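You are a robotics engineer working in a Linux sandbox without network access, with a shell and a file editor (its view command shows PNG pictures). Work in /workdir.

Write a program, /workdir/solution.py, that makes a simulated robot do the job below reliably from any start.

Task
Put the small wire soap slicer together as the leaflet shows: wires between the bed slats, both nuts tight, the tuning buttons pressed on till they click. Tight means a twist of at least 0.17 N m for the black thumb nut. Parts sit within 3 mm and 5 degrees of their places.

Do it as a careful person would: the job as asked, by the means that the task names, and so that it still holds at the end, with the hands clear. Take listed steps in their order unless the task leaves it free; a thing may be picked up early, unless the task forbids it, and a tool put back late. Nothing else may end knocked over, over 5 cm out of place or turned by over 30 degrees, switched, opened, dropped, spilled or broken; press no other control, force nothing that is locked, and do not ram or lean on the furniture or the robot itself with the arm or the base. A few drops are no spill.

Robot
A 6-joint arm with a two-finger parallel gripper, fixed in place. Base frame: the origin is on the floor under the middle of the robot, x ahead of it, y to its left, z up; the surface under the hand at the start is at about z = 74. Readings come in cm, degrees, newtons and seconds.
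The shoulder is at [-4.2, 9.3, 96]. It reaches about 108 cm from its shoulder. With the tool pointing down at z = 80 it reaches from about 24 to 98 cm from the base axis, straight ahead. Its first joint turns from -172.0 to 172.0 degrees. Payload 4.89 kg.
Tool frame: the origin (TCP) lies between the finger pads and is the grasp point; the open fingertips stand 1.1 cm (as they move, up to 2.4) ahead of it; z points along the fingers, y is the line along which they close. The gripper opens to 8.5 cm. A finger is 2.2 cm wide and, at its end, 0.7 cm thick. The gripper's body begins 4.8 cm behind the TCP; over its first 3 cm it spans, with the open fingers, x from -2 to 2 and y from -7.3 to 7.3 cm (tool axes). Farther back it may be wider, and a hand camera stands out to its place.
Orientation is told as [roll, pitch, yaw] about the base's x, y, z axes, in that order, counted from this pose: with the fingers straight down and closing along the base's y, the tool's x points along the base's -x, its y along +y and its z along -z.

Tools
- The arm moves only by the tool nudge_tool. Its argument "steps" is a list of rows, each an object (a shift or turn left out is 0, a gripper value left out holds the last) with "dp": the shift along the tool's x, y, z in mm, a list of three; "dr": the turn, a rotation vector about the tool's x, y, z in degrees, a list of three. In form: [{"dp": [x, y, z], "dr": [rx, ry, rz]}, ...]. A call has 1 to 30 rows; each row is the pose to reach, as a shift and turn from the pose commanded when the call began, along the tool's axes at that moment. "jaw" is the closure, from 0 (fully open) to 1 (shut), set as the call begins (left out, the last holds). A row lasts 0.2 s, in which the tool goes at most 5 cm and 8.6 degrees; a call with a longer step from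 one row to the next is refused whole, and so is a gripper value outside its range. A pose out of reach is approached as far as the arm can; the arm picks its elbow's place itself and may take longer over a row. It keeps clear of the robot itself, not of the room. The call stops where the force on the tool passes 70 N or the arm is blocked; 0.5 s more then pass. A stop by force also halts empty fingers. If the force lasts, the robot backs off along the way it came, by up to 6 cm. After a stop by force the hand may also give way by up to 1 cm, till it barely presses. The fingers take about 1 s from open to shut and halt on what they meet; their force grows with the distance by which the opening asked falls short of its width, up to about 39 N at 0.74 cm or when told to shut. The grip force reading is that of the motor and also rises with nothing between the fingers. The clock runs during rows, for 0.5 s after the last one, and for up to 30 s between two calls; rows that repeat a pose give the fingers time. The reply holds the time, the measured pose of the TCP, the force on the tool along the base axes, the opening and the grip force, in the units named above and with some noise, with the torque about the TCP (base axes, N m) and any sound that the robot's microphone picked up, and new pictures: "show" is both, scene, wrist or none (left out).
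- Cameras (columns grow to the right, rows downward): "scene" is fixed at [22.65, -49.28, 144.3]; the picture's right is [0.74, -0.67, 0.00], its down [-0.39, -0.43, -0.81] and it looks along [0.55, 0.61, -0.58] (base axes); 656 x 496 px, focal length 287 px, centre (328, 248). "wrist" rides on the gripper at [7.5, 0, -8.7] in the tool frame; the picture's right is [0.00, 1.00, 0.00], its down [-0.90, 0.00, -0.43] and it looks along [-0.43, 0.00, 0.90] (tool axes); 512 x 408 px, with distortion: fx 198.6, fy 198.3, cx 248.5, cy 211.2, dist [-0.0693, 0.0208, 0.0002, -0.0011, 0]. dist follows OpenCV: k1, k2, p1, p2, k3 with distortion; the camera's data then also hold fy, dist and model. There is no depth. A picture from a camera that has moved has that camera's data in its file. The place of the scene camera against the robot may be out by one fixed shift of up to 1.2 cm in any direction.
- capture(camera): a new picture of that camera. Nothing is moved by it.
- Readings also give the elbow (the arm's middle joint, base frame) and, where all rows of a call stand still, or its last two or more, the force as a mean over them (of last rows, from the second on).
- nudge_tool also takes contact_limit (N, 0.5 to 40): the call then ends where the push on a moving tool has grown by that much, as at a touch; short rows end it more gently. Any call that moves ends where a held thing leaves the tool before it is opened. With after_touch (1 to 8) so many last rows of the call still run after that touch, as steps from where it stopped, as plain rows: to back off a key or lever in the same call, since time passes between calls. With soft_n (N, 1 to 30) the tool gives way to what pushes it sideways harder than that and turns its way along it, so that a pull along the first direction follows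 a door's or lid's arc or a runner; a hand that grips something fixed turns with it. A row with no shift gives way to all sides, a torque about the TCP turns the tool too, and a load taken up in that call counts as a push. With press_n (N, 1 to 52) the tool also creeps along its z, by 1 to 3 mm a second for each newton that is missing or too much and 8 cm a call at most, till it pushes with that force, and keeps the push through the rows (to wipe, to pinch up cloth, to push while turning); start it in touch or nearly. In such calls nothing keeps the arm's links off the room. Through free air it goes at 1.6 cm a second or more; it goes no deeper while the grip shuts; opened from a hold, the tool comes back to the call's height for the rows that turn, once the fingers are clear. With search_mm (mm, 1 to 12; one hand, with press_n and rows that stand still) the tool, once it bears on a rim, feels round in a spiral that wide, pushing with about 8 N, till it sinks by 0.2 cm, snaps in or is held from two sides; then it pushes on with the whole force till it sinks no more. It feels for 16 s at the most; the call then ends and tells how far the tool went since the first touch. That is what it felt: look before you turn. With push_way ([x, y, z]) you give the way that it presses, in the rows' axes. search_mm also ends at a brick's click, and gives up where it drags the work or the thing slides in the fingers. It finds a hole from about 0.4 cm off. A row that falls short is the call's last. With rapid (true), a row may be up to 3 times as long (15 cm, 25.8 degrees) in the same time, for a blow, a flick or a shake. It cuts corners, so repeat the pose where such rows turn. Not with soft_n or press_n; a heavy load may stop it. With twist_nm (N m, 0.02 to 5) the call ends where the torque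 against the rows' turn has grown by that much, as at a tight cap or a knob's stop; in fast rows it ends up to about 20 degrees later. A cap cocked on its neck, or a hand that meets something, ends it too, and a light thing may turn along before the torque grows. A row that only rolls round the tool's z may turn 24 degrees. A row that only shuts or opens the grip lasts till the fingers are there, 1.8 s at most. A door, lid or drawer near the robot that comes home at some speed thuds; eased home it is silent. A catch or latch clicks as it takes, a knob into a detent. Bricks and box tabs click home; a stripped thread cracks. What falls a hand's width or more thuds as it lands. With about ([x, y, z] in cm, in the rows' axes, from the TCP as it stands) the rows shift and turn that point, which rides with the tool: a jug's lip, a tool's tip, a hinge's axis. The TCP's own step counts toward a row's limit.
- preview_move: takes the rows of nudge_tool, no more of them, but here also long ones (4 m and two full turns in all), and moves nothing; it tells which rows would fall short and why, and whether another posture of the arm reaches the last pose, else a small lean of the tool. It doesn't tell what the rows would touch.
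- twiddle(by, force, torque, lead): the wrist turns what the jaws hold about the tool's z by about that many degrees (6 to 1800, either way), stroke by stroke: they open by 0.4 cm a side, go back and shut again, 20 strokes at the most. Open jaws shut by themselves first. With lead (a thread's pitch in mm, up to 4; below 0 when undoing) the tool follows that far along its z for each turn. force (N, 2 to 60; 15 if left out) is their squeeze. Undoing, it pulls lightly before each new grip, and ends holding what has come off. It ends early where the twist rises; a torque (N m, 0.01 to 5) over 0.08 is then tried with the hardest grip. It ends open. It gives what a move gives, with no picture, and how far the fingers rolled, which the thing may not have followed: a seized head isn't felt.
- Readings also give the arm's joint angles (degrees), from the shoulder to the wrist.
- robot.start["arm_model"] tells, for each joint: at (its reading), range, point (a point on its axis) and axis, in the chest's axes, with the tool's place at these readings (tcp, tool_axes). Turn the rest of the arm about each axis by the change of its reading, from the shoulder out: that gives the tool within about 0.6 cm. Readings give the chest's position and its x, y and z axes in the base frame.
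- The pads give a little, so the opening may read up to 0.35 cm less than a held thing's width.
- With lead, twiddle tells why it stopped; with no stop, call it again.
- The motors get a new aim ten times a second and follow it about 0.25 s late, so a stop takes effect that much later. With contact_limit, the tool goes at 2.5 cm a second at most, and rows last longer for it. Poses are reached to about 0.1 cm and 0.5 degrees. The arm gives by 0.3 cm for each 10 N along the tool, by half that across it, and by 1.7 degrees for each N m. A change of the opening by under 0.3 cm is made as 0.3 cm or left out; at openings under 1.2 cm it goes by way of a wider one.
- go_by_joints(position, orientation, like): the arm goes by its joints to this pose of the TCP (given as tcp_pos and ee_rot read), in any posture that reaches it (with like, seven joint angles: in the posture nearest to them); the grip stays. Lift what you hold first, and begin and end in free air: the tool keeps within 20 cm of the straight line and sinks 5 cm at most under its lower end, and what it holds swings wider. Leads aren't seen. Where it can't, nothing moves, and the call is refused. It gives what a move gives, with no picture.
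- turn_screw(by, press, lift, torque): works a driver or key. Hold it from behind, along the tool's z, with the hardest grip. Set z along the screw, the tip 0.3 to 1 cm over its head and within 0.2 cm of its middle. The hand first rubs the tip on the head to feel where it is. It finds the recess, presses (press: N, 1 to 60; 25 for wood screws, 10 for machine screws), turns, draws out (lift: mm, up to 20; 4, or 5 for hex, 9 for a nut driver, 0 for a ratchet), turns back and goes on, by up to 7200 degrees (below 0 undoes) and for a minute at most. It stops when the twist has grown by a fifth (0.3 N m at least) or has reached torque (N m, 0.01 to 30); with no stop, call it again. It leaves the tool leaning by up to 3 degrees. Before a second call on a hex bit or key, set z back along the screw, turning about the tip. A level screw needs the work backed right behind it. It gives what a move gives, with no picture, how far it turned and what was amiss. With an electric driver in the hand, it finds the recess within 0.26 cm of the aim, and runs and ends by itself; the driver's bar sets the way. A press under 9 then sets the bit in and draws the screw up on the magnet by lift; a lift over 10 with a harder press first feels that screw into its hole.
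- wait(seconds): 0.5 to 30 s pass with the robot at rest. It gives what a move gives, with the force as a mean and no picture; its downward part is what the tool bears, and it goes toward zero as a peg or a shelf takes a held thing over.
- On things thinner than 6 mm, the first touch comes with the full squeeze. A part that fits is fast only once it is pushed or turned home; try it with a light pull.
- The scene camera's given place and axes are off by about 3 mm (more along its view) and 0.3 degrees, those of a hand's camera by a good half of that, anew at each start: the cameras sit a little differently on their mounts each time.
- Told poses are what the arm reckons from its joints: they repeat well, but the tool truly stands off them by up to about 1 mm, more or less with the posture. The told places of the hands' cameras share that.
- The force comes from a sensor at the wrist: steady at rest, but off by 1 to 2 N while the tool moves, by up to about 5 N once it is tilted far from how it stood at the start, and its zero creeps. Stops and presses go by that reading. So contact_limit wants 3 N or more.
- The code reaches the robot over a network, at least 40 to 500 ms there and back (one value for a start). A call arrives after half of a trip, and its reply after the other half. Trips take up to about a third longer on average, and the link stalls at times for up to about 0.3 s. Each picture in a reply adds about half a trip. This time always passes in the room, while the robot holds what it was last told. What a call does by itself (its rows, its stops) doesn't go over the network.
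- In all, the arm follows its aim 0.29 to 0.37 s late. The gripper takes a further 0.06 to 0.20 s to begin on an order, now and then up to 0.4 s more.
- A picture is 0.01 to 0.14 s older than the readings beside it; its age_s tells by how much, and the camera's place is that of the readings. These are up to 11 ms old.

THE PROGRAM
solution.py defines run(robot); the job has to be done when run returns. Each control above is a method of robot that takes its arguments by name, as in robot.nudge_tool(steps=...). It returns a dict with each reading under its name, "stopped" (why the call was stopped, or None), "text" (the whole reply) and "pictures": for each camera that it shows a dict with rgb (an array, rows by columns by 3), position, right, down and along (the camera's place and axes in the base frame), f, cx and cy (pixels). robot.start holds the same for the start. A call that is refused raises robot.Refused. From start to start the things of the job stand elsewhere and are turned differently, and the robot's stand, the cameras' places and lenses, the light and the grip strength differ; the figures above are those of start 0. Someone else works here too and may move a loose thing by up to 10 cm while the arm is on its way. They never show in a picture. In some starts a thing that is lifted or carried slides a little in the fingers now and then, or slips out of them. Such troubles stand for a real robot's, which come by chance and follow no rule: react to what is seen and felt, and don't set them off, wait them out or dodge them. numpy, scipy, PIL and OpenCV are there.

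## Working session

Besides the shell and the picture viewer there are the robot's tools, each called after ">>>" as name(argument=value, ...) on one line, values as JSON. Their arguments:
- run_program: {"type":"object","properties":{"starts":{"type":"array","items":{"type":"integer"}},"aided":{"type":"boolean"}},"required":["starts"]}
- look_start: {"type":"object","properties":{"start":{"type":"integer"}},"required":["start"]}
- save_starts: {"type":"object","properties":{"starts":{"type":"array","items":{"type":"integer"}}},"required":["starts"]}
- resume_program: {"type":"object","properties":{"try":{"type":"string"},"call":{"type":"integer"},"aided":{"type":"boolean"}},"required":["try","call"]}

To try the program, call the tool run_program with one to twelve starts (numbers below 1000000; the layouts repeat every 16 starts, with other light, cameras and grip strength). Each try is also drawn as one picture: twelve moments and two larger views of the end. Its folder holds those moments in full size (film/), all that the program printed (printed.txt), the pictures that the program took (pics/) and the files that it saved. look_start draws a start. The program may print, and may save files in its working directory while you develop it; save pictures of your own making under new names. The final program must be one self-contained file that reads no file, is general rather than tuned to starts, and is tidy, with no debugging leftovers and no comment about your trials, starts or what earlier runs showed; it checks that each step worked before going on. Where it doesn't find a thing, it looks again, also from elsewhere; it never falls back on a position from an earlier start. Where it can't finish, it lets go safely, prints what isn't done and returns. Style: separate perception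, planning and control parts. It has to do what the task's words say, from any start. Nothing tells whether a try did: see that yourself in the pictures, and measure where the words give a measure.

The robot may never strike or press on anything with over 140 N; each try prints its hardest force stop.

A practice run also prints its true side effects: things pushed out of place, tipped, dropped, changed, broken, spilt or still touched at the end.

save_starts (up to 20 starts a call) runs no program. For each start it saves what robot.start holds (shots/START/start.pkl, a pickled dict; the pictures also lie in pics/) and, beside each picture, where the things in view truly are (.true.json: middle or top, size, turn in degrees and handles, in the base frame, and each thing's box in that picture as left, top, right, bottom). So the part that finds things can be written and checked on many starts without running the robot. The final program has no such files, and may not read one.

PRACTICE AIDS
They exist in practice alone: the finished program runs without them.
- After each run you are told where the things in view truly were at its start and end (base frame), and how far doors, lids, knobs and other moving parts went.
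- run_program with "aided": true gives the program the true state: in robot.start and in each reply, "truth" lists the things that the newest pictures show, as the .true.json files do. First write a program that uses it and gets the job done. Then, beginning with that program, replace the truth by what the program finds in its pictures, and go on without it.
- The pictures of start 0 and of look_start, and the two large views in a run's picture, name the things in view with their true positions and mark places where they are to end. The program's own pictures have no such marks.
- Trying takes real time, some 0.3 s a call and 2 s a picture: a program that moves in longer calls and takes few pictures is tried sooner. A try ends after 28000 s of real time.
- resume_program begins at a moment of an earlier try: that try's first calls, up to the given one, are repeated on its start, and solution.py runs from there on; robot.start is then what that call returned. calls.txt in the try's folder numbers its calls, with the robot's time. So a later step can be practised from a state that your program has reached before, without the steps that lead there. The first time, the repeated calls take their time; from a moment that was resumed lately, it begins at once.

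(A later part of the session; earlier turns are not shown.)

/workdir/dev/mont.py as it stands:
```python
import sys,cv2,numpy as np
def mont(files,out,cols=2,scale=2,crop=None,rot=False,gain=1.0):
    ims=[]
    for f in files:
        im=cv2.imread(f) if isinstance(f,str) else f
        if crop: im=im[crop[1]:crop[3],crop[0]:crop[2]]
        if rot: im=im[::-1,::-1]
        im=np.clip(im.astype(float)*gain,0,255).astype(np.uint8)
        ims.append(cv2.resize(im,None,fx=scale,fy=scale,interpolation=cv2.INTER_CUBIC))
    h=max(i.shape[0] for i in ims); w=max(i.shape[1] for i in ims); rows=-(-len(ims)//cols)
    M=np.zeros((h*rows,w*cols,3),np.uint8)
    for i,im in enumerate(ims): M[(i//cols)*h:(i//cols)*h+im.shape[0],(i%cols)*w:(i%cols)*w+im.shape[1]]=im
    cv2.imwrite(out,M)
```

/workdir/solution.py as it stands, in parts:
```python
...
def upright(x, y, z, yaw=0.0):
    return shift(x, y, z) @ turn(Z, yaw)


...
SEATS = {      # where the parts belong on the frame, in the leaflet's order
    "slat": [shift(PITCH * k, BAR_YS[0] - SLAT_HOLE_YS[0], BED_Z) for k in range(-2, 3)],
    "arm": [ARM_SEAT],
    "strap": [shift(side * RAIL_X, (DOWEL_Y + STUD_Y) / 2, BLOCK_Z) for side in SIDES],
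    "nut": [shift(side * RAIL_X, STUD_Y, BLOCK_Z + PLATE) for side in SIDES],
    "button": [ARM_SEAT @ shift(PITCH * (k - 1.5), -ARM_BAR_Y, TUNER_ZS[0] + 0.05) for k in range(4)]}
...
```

>>> run_program(starts=[136,137,138,139,140,141,142,143,144,145,146,147])

```text
start 136: the program ran to its end; ended at 943 s after 390 calls; force stops 0; side effects: none; picture: runs/041_start136/film.png
truly, at the start (base frame, cm): slicer frame middle [52.2, 59.7, 76.8], turned -53.0 degrees; four wire arm middle [37.3, 86.4, 81.0], turned -45.0 degrees; bed slat middle [75.2, 51.8, 76.7], turned -45.0 degrees; bed slat middle [78.5, 48.4, 76.7], turned -45.0 degrees; bed slat middle [81.8, 45.1, 76.7], turned -45.0 degrees; bed slat middle [85.2, 41.8, 76.7], turned -45.0 degrees; bed slat middle [88.5, 38.5, 76.7], turned -45.0 degrees; bearing strap middle [92.5, 23.7, 74.4], turned 22.0 degrees; bearing strap middle [87.7, 30.8, 74.4], turned -32.0 degrees; tuning button middle [23.8, 82.3, 75.5], turned -93.0 degrees; tuning button middle [25.2, 78.3, 75.5], turned -45.0 degrees; tuning button middle [29.1, 74.4, 75.5], turned -45.0 degrees; tuning button middle [33.0, 70.5, 75.5], turned -45.0 degrees; black thumb nut middle [65.5, 40.8, 75.5], turned -45.0 degrees; black thumb nut middle [77.5, 28.7, 75.5], turned -45.0 degrees
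truly, at the end (base frame, cm): slicer frame middle [52.1, 59.7, 76.8], turned -53.0 degrees; four wire arm middle [50.6, 58.7, 82.8], turned -53.0 degrees; bed slat middle [47.6, 63.5, 78.1], turned -53.0 degrees; bed slat middle [49.3, 61.2, 78.1], turned -53.0 degrees; bed slat middle [51.0, 58.9, 78.1], turned -53.0 degrees; bed slat middle [52.7, 56.6, 78.1], turned -53.0 degrees; bed slat middle [54.5, 54.3, 78.1], turned -53.0 degrees; bearing strap middle [64.1, 55.7, 78.4], turned -54.0 degrees; bearing strap middle [51.7, 72.4, 78.4], turned 127.0 degrees; tuning button middle [46.7, 50.4, 79.7], turned 170.0 degrees; tuning button middle [45.0, 52.7, 79.7], turned -9.0 degrees; tuning button middle [43.3, 55.0, 79.7], turned -8.0 degrees; tuning button middle [41.6, 57.3, 79.7], turned -23.0 degrees; black thumb nut middle [53.8, 74.0, 79.6], turned 21.0 degrees; black thumb nut middle [66.3, 57.3, 79.6], turned -12.0 degrees; slicer arm board middle [34.6, 83.7, 74.4], turned -45.0 degrees
The slicer is assembled.

start 137: the program ran to its end; ended at 988 s after 379 calls; force stops 0; side effects: none; picture: runs/041_start137/film.png
truly, at the start (base frame, cm): slicer frame middle [39.8, 51.1, 76.8], turned -162.0 degrees; four wire arm middle [18.6, 79.5, 81.0], turned -39.0 degrees; bed slat middle [61.1, 44.7, 76.7], turned -45.0 degrees; bed slat middle [64.4, 41.3, 76.7], turned -45.0 degrees; bed slat middle [67.7, 38.0, 76.7], turned -45.0 degrees; bed slat middle [71.0, 34.7, 76.7], turned -45.0 degrees; bed slat middle [74.4, 31.4, 76.7], turned -45.0 degrees; bearing strap middle [80.8, 24.2, 74.4], turned 83.0 degrees; bearing strap middle [53.7, 21.6, 75.1], turned 117.0 degrees; tuning button middle [3.5, 71.3,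 75.5], turned 11.0 degrees; tuning button middle [7.5, 70.2, 75.5], turned -39.0 degrees; tuning button middle [11.8, 66.7, 75.5], turned -39.0 degrees; tuning button middle [16.1, 63.2, 75.5], turned -39.0 degrees; black thumb nut middle [51.3, 33.7, 75.5], turned -45.0 degrees; black thumb nut middle [63.4, 21.6, 75.5], turned -45.0 degrees; slicer parts board middle [63.0, 33.3, 74.4], turned -45.0 degrees
truly, at the end (base frame, cm): slicer frame middle [39.8, 51.0, 76.8], turned -162.0 degrees; four wire arm middle [39.3, 52.7, 82.8], turned -162.0 degrees; bed slat middle [44.8, 54.1, 78.1], turned -162.0 degrees; bed slat middle [42.1, 53.2, 78.1], turned -162.0 degrees; bed slat middle [39.3, 52.4, 78.1], turned -162.0 degrees; bed slat middle [36.6, 51.5, 78.1], turned -162.0 degrees; bed slat middle [34.0, 50.5, 78.1], turned -162.0 degrees; bearing strap middle [32.1, 40.9, 78.4], turned -163.0 degrees; bearing strap middle [51.9, 47.3, 78.4], turned -161.0 degrees; tuning button middle [32.7, 59.1, 79.7], turned -17.0 degrees; tuning button middle [35.4, 60.0, 79.7], turned -66.0 degrees; tuning button middle [38.2, 60.8, 79.7], turned -66.0 degrees; tuning button middle [40.9, 61.7, 79.7], turned -81.0 degrees; black thumb nut middle [52.7, 44.8, 79.6], turned -87.0 degrees; black thumb nut middle [32.9, 38.4, 79.6], turned 43.0 degrees; slicer parts board middle [63.0, 33.3, 74.4], turned -45.0 degrees
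The slicer is assembled.

start 138: the program ran to its end; ended at 1024 s after 407 calls; force stops 0; side effects: none; picture: runs/041_start138/film.png
truly, at the start (base frame, cm): slicer frame middle [47.8, 60.2, 76.8], turned 173.0 degrees; four wire arm middle [29.1, 85.9, 81.0], turned -46.0 degrees; bed slat middle [68.1, 51.7, 76.7], turned -45.0 degrees; bed slat middle [71.5, 48.4, 76.7], turned -45.0 degrees; bed slat middle [74.8, 45.1, 76.7], turned -45.0 degrees; bed slat middle [78.1, 41.8, 76.7], turned -45.0 degrees; bed slat middle [81.4, 38.4, 76.7], turned -45.0 degrees; bearing strap middle [55.5, 32.0, 74.9], turned 174.0 degrees; bearing strap middle [66.5, 34.7, 75.2], turned -42.0 degrees; tuning button middle [14.0, 82.9, 75.5], turned 98.0 degrees; tuning button middle [16.9, 78.0, 75.5], turned -46.0 degrees; tuning button middle [20.7, 74.0, 75.5], turned -46.0 degrees; tuning button middle [25.3, 71.7, 75.5], turned 95.0 degrees; black thumb nut middle [58.4, 40.7, 75.5], turned -45.0 degrees; black thumb nut middle [70.4, 28.7, 75.5], turned -45.0 degrees; slicer parts board middle [70.1, 40.4, 74.4], turned -45.0 degrees
truly, at the end (base frame, cm): slicer frame middle [47.8, 60.3, 76.8], turned 173.0 degrees; four wire arm middle [48.0, 61.9, 82.8], turned 173.0 degrees; bed slat middle [53.6, 60.9, 78.1], turned 173.0 degrees; bed slat middle [50.8, 61.3, 78.1], turned 173.0 degrees; bed slat middle [47.9, 61.6, 78.1], turned 173.0 degrees; bed slat middle [45.1, 62.0, 78.1], turned 173.0 degrees; bed slat middle [42.3, 62.3, 78.1], turned 173.0 degrees; bearing strap middle [36.6, 54.4, 78.4], turned -7.0 degrees; bearing strap middle [57.2, 51.8, 78.4], turned -7.0 degrees; tuning button middle [44.7, 70.5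, 79.7], turned 41.0 degrees; tuning button middle [47.5, 70.1, 79.7], turned -98.0 degrees; tuning button middle [50.4, 69.8, 79.7], turned -98.0 degrees; tuning button middle [53.2, 69.4, 79.7], turned 45.0 degrees; black thumb nut middle [56.9, 49.2, 79.6], turned 73.0 degrees; black thumb nut middle [36.3, 51.7, 79.6], turned 29.0 degrees; soap slicer leaflet middle [68.6, 81.0, 87.3], turned -44.0 degrees
Trying again: the button is not where it was.
The slicer is assembled.

start 139: the program ran to its end; ended at 956 s after 376 calls; force stops 0; side effects: none; picture: runs/041_start139/film.png
truly, at the start (base frame, cm): slicer frame middle [55.8, 44.1, 76.8], turned -46.0 degrees; four wire arm middle [37.7, 67.7, 81.0], turned -37.0 degrees; bed slat middle [75.2, 37.6, 76.7], turned -45.0 degrees; bed slat middle [78.5, 34.3, 76.7], turned -45.0 degrees; bed slat middle [81.8, 30.9, 76.7], turned -45.0 degrees; bed slat middle [85.2, 27.6, 76.7], turned -45.0 degrees; bed slat middle [88.5, 24.3, 76.7], turned -45.0 degrees; bearing strap middle [89.4, 13.3, 74.4], turned 44.0 degrees; bearing strap middle [60.0, 20.9, 75.0], turned 104.0 degrees; tuning button middle [22.6, 61.2, 75.5], turned -37.0 degrees; tuning button middle [25.7, 59.4, 75.5], turned -161.0 degrees; tuning button middle [31.4, 54.6, 75.5], turned -37.0 degrees; tuning button middle [35.8, 51.3, 75.5], turned -37.0 degrees; black thumb nut middle [64.6, 25.7, 75.5], turned 148.0 degrees; black thumb nut middle [77.5, 14.6, 75.5], turned -45.0 degrees; slicer arm board middle [35.5, 64.7, 74.4], turned -37.0 degrees
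truly, at the end (base frame, cm): slicer frame middle [55.7, 44.1, 76.8], turned -46.0 degrees; four wire arm middle [54.4, 42.8, 82.8], turned -46.0 degrees; bed slat middle [50.8, 47.3, 78.1], turned -46.0 degrees; bed slat middle [52.7, 45.2, 78.1], turned -46.0 degrees; bed slat middle [54.6, 43.1, 78.1], turned -46.0 degrees; bed slat middle [56.6, 41.1, 78.1], turned -46.0 degrees; bed slat middle [58.6, 39.0, 78.1], turned -46.0 degrees; bearing strap middle [68.1, 41.7, 78.4], turned -46.0 degrees; bearing strap middle [53.7, 56.6, 78.4], turned 133.0 degrees; tuning button middle [51.6, 34.1, 79.7], turned -113.0 degrees; tuning button middle [49.6, 36.2, 79.7], turned 167.0 degrees; tuning button middle [47.6, 38.2, 79.7], turned -97.0 degrees; tuning button middle [45.6, 40.3, 79.7], turned 8.0 degrees; black thumb nut middle [55.6, 58.4, 79.6], turned -123.0 degrees; black thumb nut middle [70.0, 43.4, 79.6], turned 4.0 degrees; soap slicer leaflet middle [75.2, 70.8, 87.3], turned -46.0 degrees
The slicer is assembled.

start 140: the program ran to its end; ended at 1071 s after 396 calls; force stops 0; side effects: none; picture: runs/041_start140/film.png
truly, at the start (base frame, cm): slicer frame middle [62.2, 57.2, 76.8], turned -137.0 degrees; four wire arm middle [40.6, 83.3, 81.0], turned -30.0 degrees; bed slat middle [82.8, 43.4, 76.7], turned -46.0 degrees; bed slat middle [86.1, 40.0, 76.7], turned -46.0 degrees; bed slat middle [89.3, 36.6, 76.7], turned -46.0 degrees; bed slat middle [92.6, 33.2, 76.7], turned -46.0 degrees; bed slat middle [95.8, 29.8, 76.7], turned -46.0 degrees; bearing strap middle [60.5, 35.9, 74.4], turned 79.0 degrees; bearing strap middle [67.0, 29.3, 75.2], turned -23.0 degrees; tuning button middle [36.1,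 64.7, 75.5], turned -45.0 degrees; tuning button middle [40.0, 60.8, 75.5], turned -45.0 degrees; black thumb nut middle [72.8, 32.6, 75.5], turned -46.0 degrees; black thumb nut middle [84.6, 20.3, 75.5], turned -46.0 degrees
truly, at the end (base frame, cm): slicer frame middle [62.0, 57.3, 76.8], turned -140.0 degrees; four wire arm middle [61.0, 58.6, 82.8], turned -140.0 degrees; bed slat middle [65.5, 62.0, 78.1], turned -140.0 degrees; bed slat middle [63.3, 60.1, 78.1], turned -140.0 degrees; bed slat middle [61.1, 58.3, 78.1], turned -140.0 degrees; bed slat middle [59.0, 56.4, 78.1], turned -140.0 degrees; bed slat middle [56.8, 54.6, 78.1], turned -140.0 degrees; bearing strap middle [74.8, 58.4, 78.4], turned -140.0 degrees; bearing strap middle [58.8, 44.9, 78.4], turned 40.0 degrees; tuning button middle [52.5, 62.0, 79.7], turned -65.0 degrees; tuning button middle [54.7, 63.8, 79.7], turned 142.0 degrees; tuning button middle [56.9, 65.7, 79.7], turned -65.0 degrees; tuning button middle [59.1, 67.5, 79.7], turned -50.0 degrees; black thumb nut middle [76.4, 56.4, 79.6], turned -50.0 degrees; black thumb nut middle [60.5, 43.0, 79.6], turned 90.0 degrees; soap slicer leaflet middle [89.0, 72.8, 87.3], turned -34.0 degrees
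The slicer is assembled.

start 141: the program ran to its end; ended at 957 s after 378 calls; force stops 0; side effects: none; picture: runs/041_start141/film.png
truly, at the start (base frame, cm): slicer frame middle [41.3, 57.6, 76.8], turned -38.0 degrees; four wire arm middle [17.5, 81.7, 81.0], turned -41.0 degrees; bed slat middle [60.7, 42.7, 76.7], turned -49.0 degrees; bed slat middle [63.8, 39.1, 76.7], turned -49.0 degrees; bed slat middle [66.9, 35.6, 76.7], turned -49.0 degrees; bed slat middle [70.0, 32.1, 76.7], turned -49.0 degrees; bed slat middle [73.1, 28.5, 76.7], turned -49.0 degrees; bearing strap middle [37.4, 37.0, 74.4], turned -169.0 degrees; bearing strap middle [55.8, 17.5, 75.2], turned -135.0 degrees; tuning button middle [6.8, 73.5, 75.5], turned -39.0 degrees; tuning button middle [11.1, 71.1, 75.5], turned -41.0 degrees; tuning button middle [15.2, 67.5, 75.5], turned -41.0 degrees; tuning button middle [20.5, 63.2, 75.5], turned -155.0 degrees; black thumb nut middle [50.3, 32.4, 75.5], turned -49.0 degrees; black thumb nut middle [62.6, 18.4, 75.5], turned 169.0 degrees; slicer parts board middle [61.9, 31.2, 74.4], turned -49.0 degrees
truly, at the end (base frame, cm): slicer frame middle [41.3, 57.6, 76.8], turned -38.0 degrees; four wire arm middle [40.2, 56.2, 82.8], turned -38.0 degrees; bed slat middle [35.9, 60.0, 78.1], turned -38.0 degrees; bed slat middle [38.2, 58.3, 78.1], turned -38.0 degrees; bed slat middle [40.4, 56.5, 78.1], turned -38.0 degrees; bed slat middle [42.6, 54.7, 78.1], turned -38.0 degrees; bed slat middle [44.9, 53.0, 78.1], turned -38.0 degrees; bearing strap middle [37.6, 69.7, 78.4], turned 142.0 degrees; bearing strap middle [53.9, 56.9, 78.4], turned -38.0 degrees; tuning button middle [38.6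, 47.2, 79.7], turned -122.0 degrees; tuning button middle [36.3, 48.9, 79.7], turned -124.0 degrees; tuning button middle [34.1, 50.7, 79.7], turned -124.0 degrees; tuning button middle [31.8, 52.5, 79.7], turned -119.0 degrees; black thumb nut middle [39.2, 71.8, 79.6], turned 40.0 degrees; black thumb nut middle [55.6, 59.0, 79.6], turned -133.0 degrees; soap slicer leaflet middle [62.4, 75.6, 87.3], turned -43.0 degrees
The slicer is assembled.

start 142: the program ran to its end; ended at 1005 s after 404 calls; force stops 0; side effects: none; picture: runs/041_start142/film.png
truly, at the start (base frame, cm): slicer frame middle [56.2, 69.1, 76.8], turned 41.0 degrees; four wire arm middle [36.8, 91.8, 81.0], turned -30.0 degrees; bed slat middle [75.2, 58.8, 76.7], turned -45.0 degrees; bed slat middle [78.5, 55.5, 76.7], turned -45.0 degrees; bed slat middle [81.8, 52.1, 76.7], turned -45.0 degrees; bed slat middle [85.2, 48.8, 76.7], turned -45.0 degrees; bed slat middle [88.5, 45.5, 76.7], turned -45.0 degrees; bearing strap middle [53.8, 47.4, 74.4], turned -90.0 degrees; bearing strap middle [83.8, 30.2, 74.4], turned -8.0 degrees; tuning button middle [22.5, 83.6, 75.5], turned -30.0 degrees; tuning button middle [27.2, 80.8, 75.5], turned -30.0 degrees; tuning button middle [38.8, 75.5, 75.5], turned -135.0 degrees; black thumb nut middle [77.5, 35.8, 75.5], turned -45.0 degrees
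truly, at the end (base frame, cm): slicer frame middle [53.6, 65.6, 76.8], turned 65.0 degrees; four wire arm middle [55.3, 65.0, 82.8], turned 65.0 degrees; bed slat middle [52.5, 59.9, 78.1], turned 65.0 degrees; bed slat middle [53.7, 62.5, 78.1], turned 65.0 degrees; bed slat middle [54.8, 65.1, 78.1], turned 65.0 degrees; bed slat middle [56.1, 67.7, 78.1], turned 65.0 degrees; bed slat middle [57.3, 70.2, 78.1], turned 65.0 degrees; bearing strap middle [42.6, 59.3, 78.4], turned -115.0 degrees; bearing strap middle [51.4, 78.2, 78.4], turned -115.0 degrees; tuning button middle [64.4, 65.4, 79.7], turned -55.0 degrees; tuning button middle [63.2, 62.8, 79.7], turned -55.0 degrees; tuning button middle [62.0, 60.3, 79.7], turned -18.0 degrees; tuning button middle [60.8, 57.7, 79.7], turned -160.0 degrees; black thumb nut middle [40.3, 60.4, 79.6], turned -176.0 degrees; black thumb nut middle [49.1, 79.3, 79.6], turned 101.0 degrees; slicer arm board middle [34.9, 88.6, 74.4], turned -30.0 degrees
Trying again: the nut is not where it was.
The slicer is assembled.

start 143: the program ran to its end; ended at 1007 s after 416 calls; force stops 0; side effects: none; picture: runs/041_start143/film.png
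truly, at the start (base frame, cm): slicer frame middle [46.1, 61.9, 76.8], turned -41.0 degrees; four wire arm middle [28.5, 85.9, 81.0], turned -54.0 degrees; bed slat middle [68.1, 51.7, 76.7], turned -45.0 degrees; bed slat middle [71.5, 48.4, 76.7], turned -45.0 degrees; bed slat middle [74.8, 45.1, 76.7], turned -45.0 degrees; bed slat middle [78.1, 41.8, 76.7], turned -45.0 degrees; bed slat middle [80.4, 37.1, 76.7], turned -53.0 degrees; bearing strap middle [83.0, 22.2, 74.4], turned 12.0 degrees; bearing strap middle [69.7, 19.9, 74.9], turned -162.0 degrees; tuning button middle [12.1, 84.1, 75.5], turned -54.0 degrees; tuning button middle [15.3, 79.7, 75.5], turned -54.0 degrees; tuning button middle [18.6, 75.2, 75.5], turned -54.0 degrees; tuning button middle [21.8, 70.8, 75.5], turned -54.0 degrees; black thumb nut middle [58.4, 40.7, 75.5], turned -45.0 degrees; black thumb nut middle [70.8, 30.2, 75.5], turned -66.0 degrees
truly, at the end (base frame, cm): slicer frame middle [46.0, 61.8, 76.8], turned -41.0 degrees; four wire arm middle [44.9, 60.5, 82.8], turned -41.0 degrees; bed slat middle [40.8, 64.6, 78.1], turned -41.0 degrees; bed slat middle [43.0, 62.7, 78.1], turned -41.0 degrees; bed slat middle [45.1, 60.8, 78.1], turned -41.0 degrees; bed slat middle [47.3, 59.0, 78.1], turned -41.0 degrees; bed slat middle [49.5, 57.1, 78.1], turned -41.0 degrees; bearing strap middle [58.7, 60.6, 78.4], turned -41.0 degrees; bearing strap middle [42.9, 74.2, 78.4], turned -41.0 degrees; tuning button middle [42.8, 51.6, 79.7], turned -140.0 degrees; tuning button middle [40.7, 53.4, 79.7], turned -140.0 degrees; tuning button middle [38.5, 55.3, 79.7], turned -140.0 degrees; tuning button middle [36.3, 57.2, 79.7], turned -9.0 degrees; black thumb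 nut middle [44.6, 76.1, 79.6], turned 35.0 degrees; black thumb nut middle [60.3, 62.5, 79.6], turned -26.0 degrees; soap slicer leaflet middle [75.3, 78.8, 87.3], turned -32.0 degrees
Trying again: the strap slipped from the fingers.
The slicer is assembled.

start 144: the program ran to its end; ended at 937 s after 381 calls; force stops 0; side effects: none; picture: runs/041_start144/film.png
truly, at the start (base frame, cm): slicer frame middle [52.0, 44.7, 76.8], turned 162.0 degrees; four wire arm middle [32.3, 69.2, 81.0], turned -38.0 degrees; bed slat middle [71.7, 34.1, 76.7], turned -45.0 degrees; bed slat middle [75.0, 30.8, 76.7], turned -45.0 degrees; bed slat middle [78.3, 27.4, 76.7], turned -45.0 degrees; bed slat middle [81.6, 24.1, 76.7], turned -45.0 degrees; bed slat middle [85.0, 20.8, 76.7], turned -45.0 degrees; bearing strap middle [82.8, 5.7, 74.4], turned -122.0 degrees; bearing strap middle [59.7, 13.3, 74.4], turned -135.0 degrees; tuning button middle [16.9, 63.1, 75.5], turned -38.0 degrees; tuning button middle [21.3, 59.7, 75.5], turned -38.0 degrees; tuning button middle [25.6, 56.3, 75.5], turned -38.0 degrees; tuning button middle [29.9, 52.9, 75.5], turned -38.0 degrees; black thumb nut middle [61.9, 23.1, 75.5], turned -45.0 degrees; black thumb nut middle [74.0, 11.1, 75.5], turned -45.0 degrees; slicer parts board middle [73.6, 22.7, 74.4], turned -45.0 degrees
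truly, at the end (base frame, cm): slicer frame middle [51.9, 44.6, 76.8], turned 162.0 degrees; four wire arm middle [52.5, 46.2, 82.8], turned 162.0 degrees; bed slat middle [57.8, 44.1, 78.1], turned 162.0 degrees; bed slat middle [55.1, 45.0, 78.1], turned 162.0 degrees; bed slat middle [52.4, 45.9, 78.1], turned 161.0 degrees; bed slat middle [49.6, 46.7, 78.1], turned 162.0 degrees; bed slat middle [46.9, 47.6, 78.1], turned 162.0 degrees; bearing strap middle [39.7, 40.9, 78.4], turned -18.0 degrees; bearing strap middle [59.5, 34.5, 78.4], turned -18.0 degrees; tuning button middle [50.9, 55.2, 79.7], turned -101.0 degrees; tuning button middle [53.6, 54.3, 79.7], turned -87.0 degrees; tuning button middle [56.4, 53.4, 79.7], turned -87.0 degrees; tuning button middle [59.1, 52.5, 79.7], turned -86.0 degrees; black thumb nut middle [58.7, 31.9, 79.6], turned 72.0 degrees; black thumb nut middle [38.9, 38.4, 79.6], turned 36.0 degrees; soap slicer leaflet middle [75.6, 61.4, 87.3], turned -45.0 degrees
The slicer is assembled.

start 145: the program ran to its end; ended at 1114 s after 388 calls; force stops 0; side effects: none; picture: runs/041_start145/film.png
truly, at the start (base frame, cm): slicer frame middle [66.2, 53.9, 76.8], turned -49.0 degrees; four wire arm middle [45.3, 76.5, 81.0], turned -56.0 degrees; bed slat middle [81.2, 44.3, 76.7], turned -44.0 degrees; bed slat middle [84.6, 41.0, 76.7], turned -44.0 degrees; bed slat middle [88.0, 37.8, 76.7], turned -44.0 degrees; bed slat middle [91.4, 34.5, 76.7], turned -44.0 degrees; bed slat middle [94.8, 31.3, 76.7], turned -44.0 degrees; bearing strap middle [59.3, 36.6, 74.4], turned 41.0 degrees; bearing strap middle [96.7, 20.2, 74.4], turned -118.0 degrees; tuning button middle [38.1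, 61.6, 75.5], turned -56.0 degrees; black thumb nut middle [71.7, 33.1, 75.5], turned -44.0 degrees; black thumb nut middle [84.3, 20.2, 75.5], turned -93.0 degrees; slicer parts board middle [83.4, 33.0, 74.4], turned -44.0 degrees
truly, at the end (base frame, cm): slicer frame middle [65.0, 53.0, 76.8], turned -49.0 degrees; four wire arm middle [63.8, 51.9, 82.8], turned -49.0 degrees; bed slat middle [60.2, 56.4, 78.1], turned -49.0 degrees; bed slat middle [62.1, 54.3, 78.1], turned -49.0 degrees; bed slat middle [64.0, 52.1, 78.1], turned -49.0 degrees; bed slat middle [65.9, 50.0, 78.1], turned -48.0 degrees; bed slat middle [67.8, 47.9, 78.1], turned -49.0 degrees; bearing strap middle [63.7, 65.7, 78.4], turned 131.0 degrees; bearing strap middle [77.3, 49.9, 78.4], turned 131.0 degrees; tuning button middle [60.5, 43.3, 79.7], turned -135.0 degrees; tuning button middle [58.6, 45.5, 79.7], turned -134.0 degrees; tuning button middle [56.8, 47.6, 79.7], turned -134.0 degrees; tuning button middle [54.9, 49.8, 79.7], turned -16.0 degrees; black thumb nut middle [65.7, 67.4, 79.6], turned 52.0 degrees; black thumb nut middle [79.3, 51.7, 79.6], turned -57.0 degrees; soap slicer leaflet middle [85.0, 76.2, 87.3], turned -44.0 degrees
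The slicer is assembled.

start 146: the program ran to its end; ended at 992 s after 420 calls; force stops 0; side effects: none; picture: runs/041_start146/film.png
truly, at the start (base frame, cm): slicer frame middle [64.1, 51.3, 76.8], turned -50.0 degrees; four wire arm middle [42.9, 71.6, 81.0], turned -35.0 degrees; bed slat middle [78.7, 41.1, 76.7], turned -45.0 degrees; bed slat middle [82.0, 37.8, 76.7], turned -45.0 degrees; bed slat middle [85.4, 34.5, 76.7], turned -45.0 degrees; bed slat middle [88.7, 31.2, 76.7], turned -45.0 degrees; bed slat middle [92.0, 27.9, 76.7], turned -45.0 degrees; bearing strap middle [66.8, 25.6, 75.2], turned 70.0 degrees; bearing strap middle [56.0, 34.1, 74.4], turned -97.0 degrees; tuning button middle [28.0, 64.5, 75.5], turned -35.0 degrees; tuning button middle [32.5, 61.4, 75.5], turned -35.0 degrees; tuning button middle [37.0, 58.3, 75.5], turned -35.0 degrees; tuning button middle [41.6, 55.1, 75.5], turned -35.0 degrees; black thumb nut middle [69.0, 30.2, 75.5], turned -45.0 degrees; black thumb nut middle [80.0, 18.1, 75.5], turned -83.0 degrees
truly, at the end (base frame, cm): slicer frame middle [64.1, 51.3, 76.8], turned -50.0 degrees; four wire arm middle [62.8, 50.3, 82.8], turned -50.0 degrees; bed slat middle [59.5, 54.9, 78.1], turned -50.0 degrees; bed slat middle [61.3, 52.7, 78.1], turned -50.0 degrees; bed slat middle [63.1, 50.5, 78.1], turned -50.0 degrees; bed slat middle [64.9, 48.3, 78.1], turned -50.0 degrees; bed slat middle [66.7, 46.0, 78.1], turned -50.0 degrees; bearing strap middle [76.4, 47.9, 78.4], turned 130.0 degrees; bearing strap middle [63.1, 64.0, 78.4], turned -50.0 degrees; tuning button middle [59.3, 41.8, 79.7], turned -116.0 degrees; tuning button middle [57.5, 44.0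, 79.7], turned -115.0 degrees; tuning button middle [55.7, 46.2, 79.7], turned -99.0 degrees; tuning button middle [53.9, 48.4, 79.7], turned 6.0 degrees; black thumb nut middle [65.1, 65.6, 79.6], turned 42.0 degrees; black thumb nut middle [78.4, 49.6, 79.6], turned -38.0 degrees; soap slicer leaflet middle [81.8, 72.2, 87.3], turned -43.0 degrees
Trying again: the slat is not where it was.
The slicer is assembled.

start 147: the program ran to its end; ended at 1011 s after 415 calls; force stops 0; side effects: none; picture: runs/041_start147/film.png
truly, at the start (base frame, cm): slicer frame middle [55.3, 62.8, 76.8], turned 51.0 degrees; four wire arm middle [32.5, 85.7, 81.0], turned -49.0 degrees; bed slat middle [75.2, 52.5, 76.7], turned 99.0 degrees; bed slat middle [79.7, 47.3, 76.7], turned -47.0 degrees; bed slat middle [82.9, 43.9, 76.7], turned -47.0 degrees; bed slat middle [86.1, 40.5, 76.7], turned -47.0 degrees; bed slat middle [89.3, 37.1, 76.7], turned -47.0 degrees; bearing strap middle [91.9, 22.6, 74.4], turned -27.0 degrees; bearing strap middle [68.0, 28.9, 75.2], turned -63.0 degrees; tuning button middle [20.0, 78.3, 75.5], turned -49.0 degrees; tuning button middle [23.6, 74.2, 75.5], turned -49.0 degrees; tuning button middle [27.2, 70.0, 75.5], turned -49.0 degrees; black thumb nut middle [66.4, 40.0, 75.5], turned -47.0 degrees; black thumb nut middle [78.1, 27.7, 75.5], turned -47.0 degrees
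truly, at the end (base frame, cm): slicer frame middle [55.0, 62.7, 76.8], turned 54.0 degrees; four wire arm middle [56.4, 61.8, 82.8], turned 54.0 degrees; bed slat middle [52.7, 57.3, 78.1], turned 54.0 degrees; bed slat middle [54.4, 59.7, 78.1], turned 54.0 degrees; bed slat middle [56.1, 61.9, 78.1], turned 54.0 degrees; bed slat middle [57.8, 64.3, 78.1], turned 54.0 degrees; bed slat middle [59.5, 66.6, 78.1], turned 54.0 degrees; bearing strap middle [55.3, 75.4, 78.4], turned 54.0 degrees; bearing strap middle [43.0, 58.7, 78.4], turned -126.0 degrees; tuning button middle [65.5, 60.6, 79.7], turned -68.0 degrees; tuning button middle [63.8, 58.3, 79.7], turned -85.0 degrees; tuning button middle [62.2, 55.9, 79.7], turned -69.0 degrees; tuning button middle [60.5, 53.6, 79.7], turned -69.0 degrees; black thumb nut middle [40.9, 60.2, 79.6], turned -50.0 degrees; black thumb nut middle [53.1, 77.0, 79.6], turned 86.0 degrees; soap slicer leaflet middle [73.2, 86.4, 87.3], turned -56.0 degrees
The slicer is assembled.
```

```bash
cd /workdir; cmp solution.py runs/041_start147/solution.py && echo "same as tested"; python dev/lint.py | head -2; grep -n "^import\|^from\|open(\|pickle\|truth" solution.py; cd dev; python - <<'E'
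from lib import *
# true end states as reported: frame (x,y,yaw), arm, slats, straps, buttons, nuts
D={142:((53.6,65.6,65),[(55.3,65.0)],[(52.5,59.9),(53.7,62.5),(54.8,65.1),(56.1,67.7),(57.3,70.2)],[(42.6,59.3),(51.4,78.2)],[(64.4,65.4),(63.2,62.8),(62.0,60.3),(60.8,57.7)],[(40.3,60.4),(49.1,79.3)]),
143:((46.0,61.8,-41),[(44.9,60.5)],[(40.8,64.6),(43.0,62.7),(45.1,60.8),(47.3,59.0),(49.5,57.1)],[(58.7,60.6),(42.9,74.2)],[(42.8,51.6),(40.7,53.4),(38.5,55.3),(36.3,57.2)],[(44.6,76.1),(60.3,62.5)]),
136:((52.1,59.7,-53),[(50.6,58.7)],[(47.6,63.5),(49.3,61.2),(51.0,58.9),(52.7,56.6),(54.5,54.3)],[(64.1,55.7),(51.7,72.4)],[(46.7,50.4),(45.0,52.7),(43.3,55.0),(41.6,57.3)],[(53.8,74.0),(66.3,57.3)]),
147:((55.0,62.7,54),[(56.4,61.8)],[(52.7,57.3),(54.4,59.7),(56.1,61.9),(57.8,64.3),(59.5,66.6)],[(55.3,75.4),(43.0,58.7)],[(65.5,60.6),(63.8,58.3),(62.2,55.9),(60.5,53.6)],[(40.9,60.2),(53.1,77.0)])}
for n,(f,*P) in D.items():
    fr=upright(f[0],f[1],74,f[2])
    print(n,{k:round(max(min(math.dist(p,(fr@s)[:2,3]) for s in SEATS[k]) for p in ps),2) for k,ps in zip(('arm','slat','strap','button','nut'),P)})
E
```

```text
same as tested
lines 2380 long []
unused ['run']
6:import contextlib
7:import itertools
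8:import math
9:from dataclasses import dataclass
10:from functools import cached_property, lru_cache
12:import cv2
13:import numpy as np
14:from scipy import ndimage, sparse
15:from scipy.spatial.transform import Rotation
142 {'arm': 0.2, 'slat': 0.1, 'strap': 0.09, 'button': 0.18, 'nut': 0.12}
143 {'arm': 0.02, 'slat': 0.11, 'strap': 0.13, 'button': 0.08, 'nut': 0.07}
136 {'arm': 0.14, 'slat': 0.06, 'strap': 0.12, 'button': 0.16, 'nut': 0.06}
147 {'arm': 0.1, 'slat': 0.11, 'strap': 0.12, 'button': 0.21, 'nut': 0.1}
```

View /workdir/runs/041_start143/film.png

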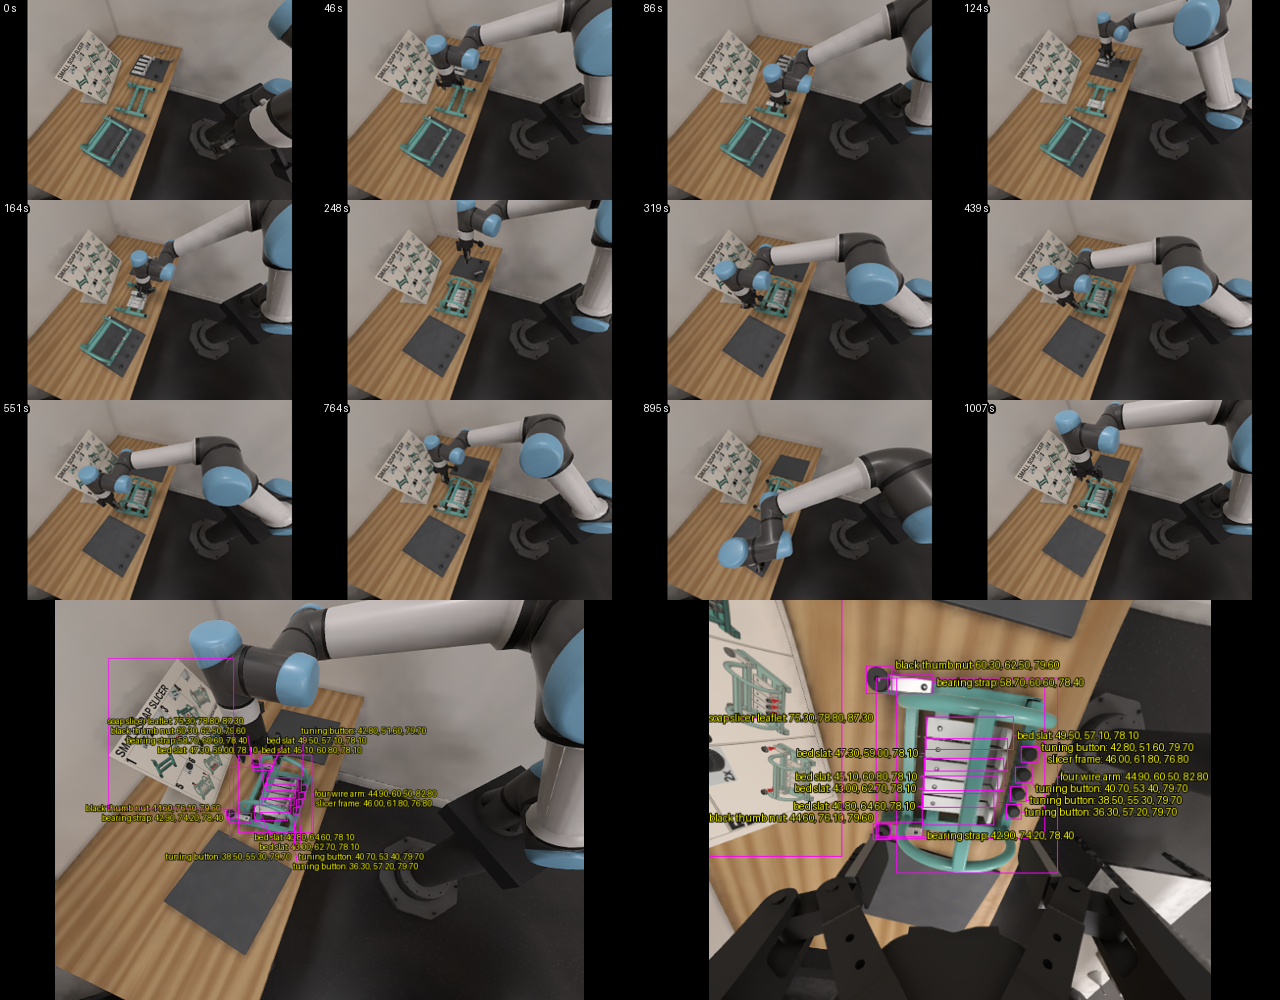

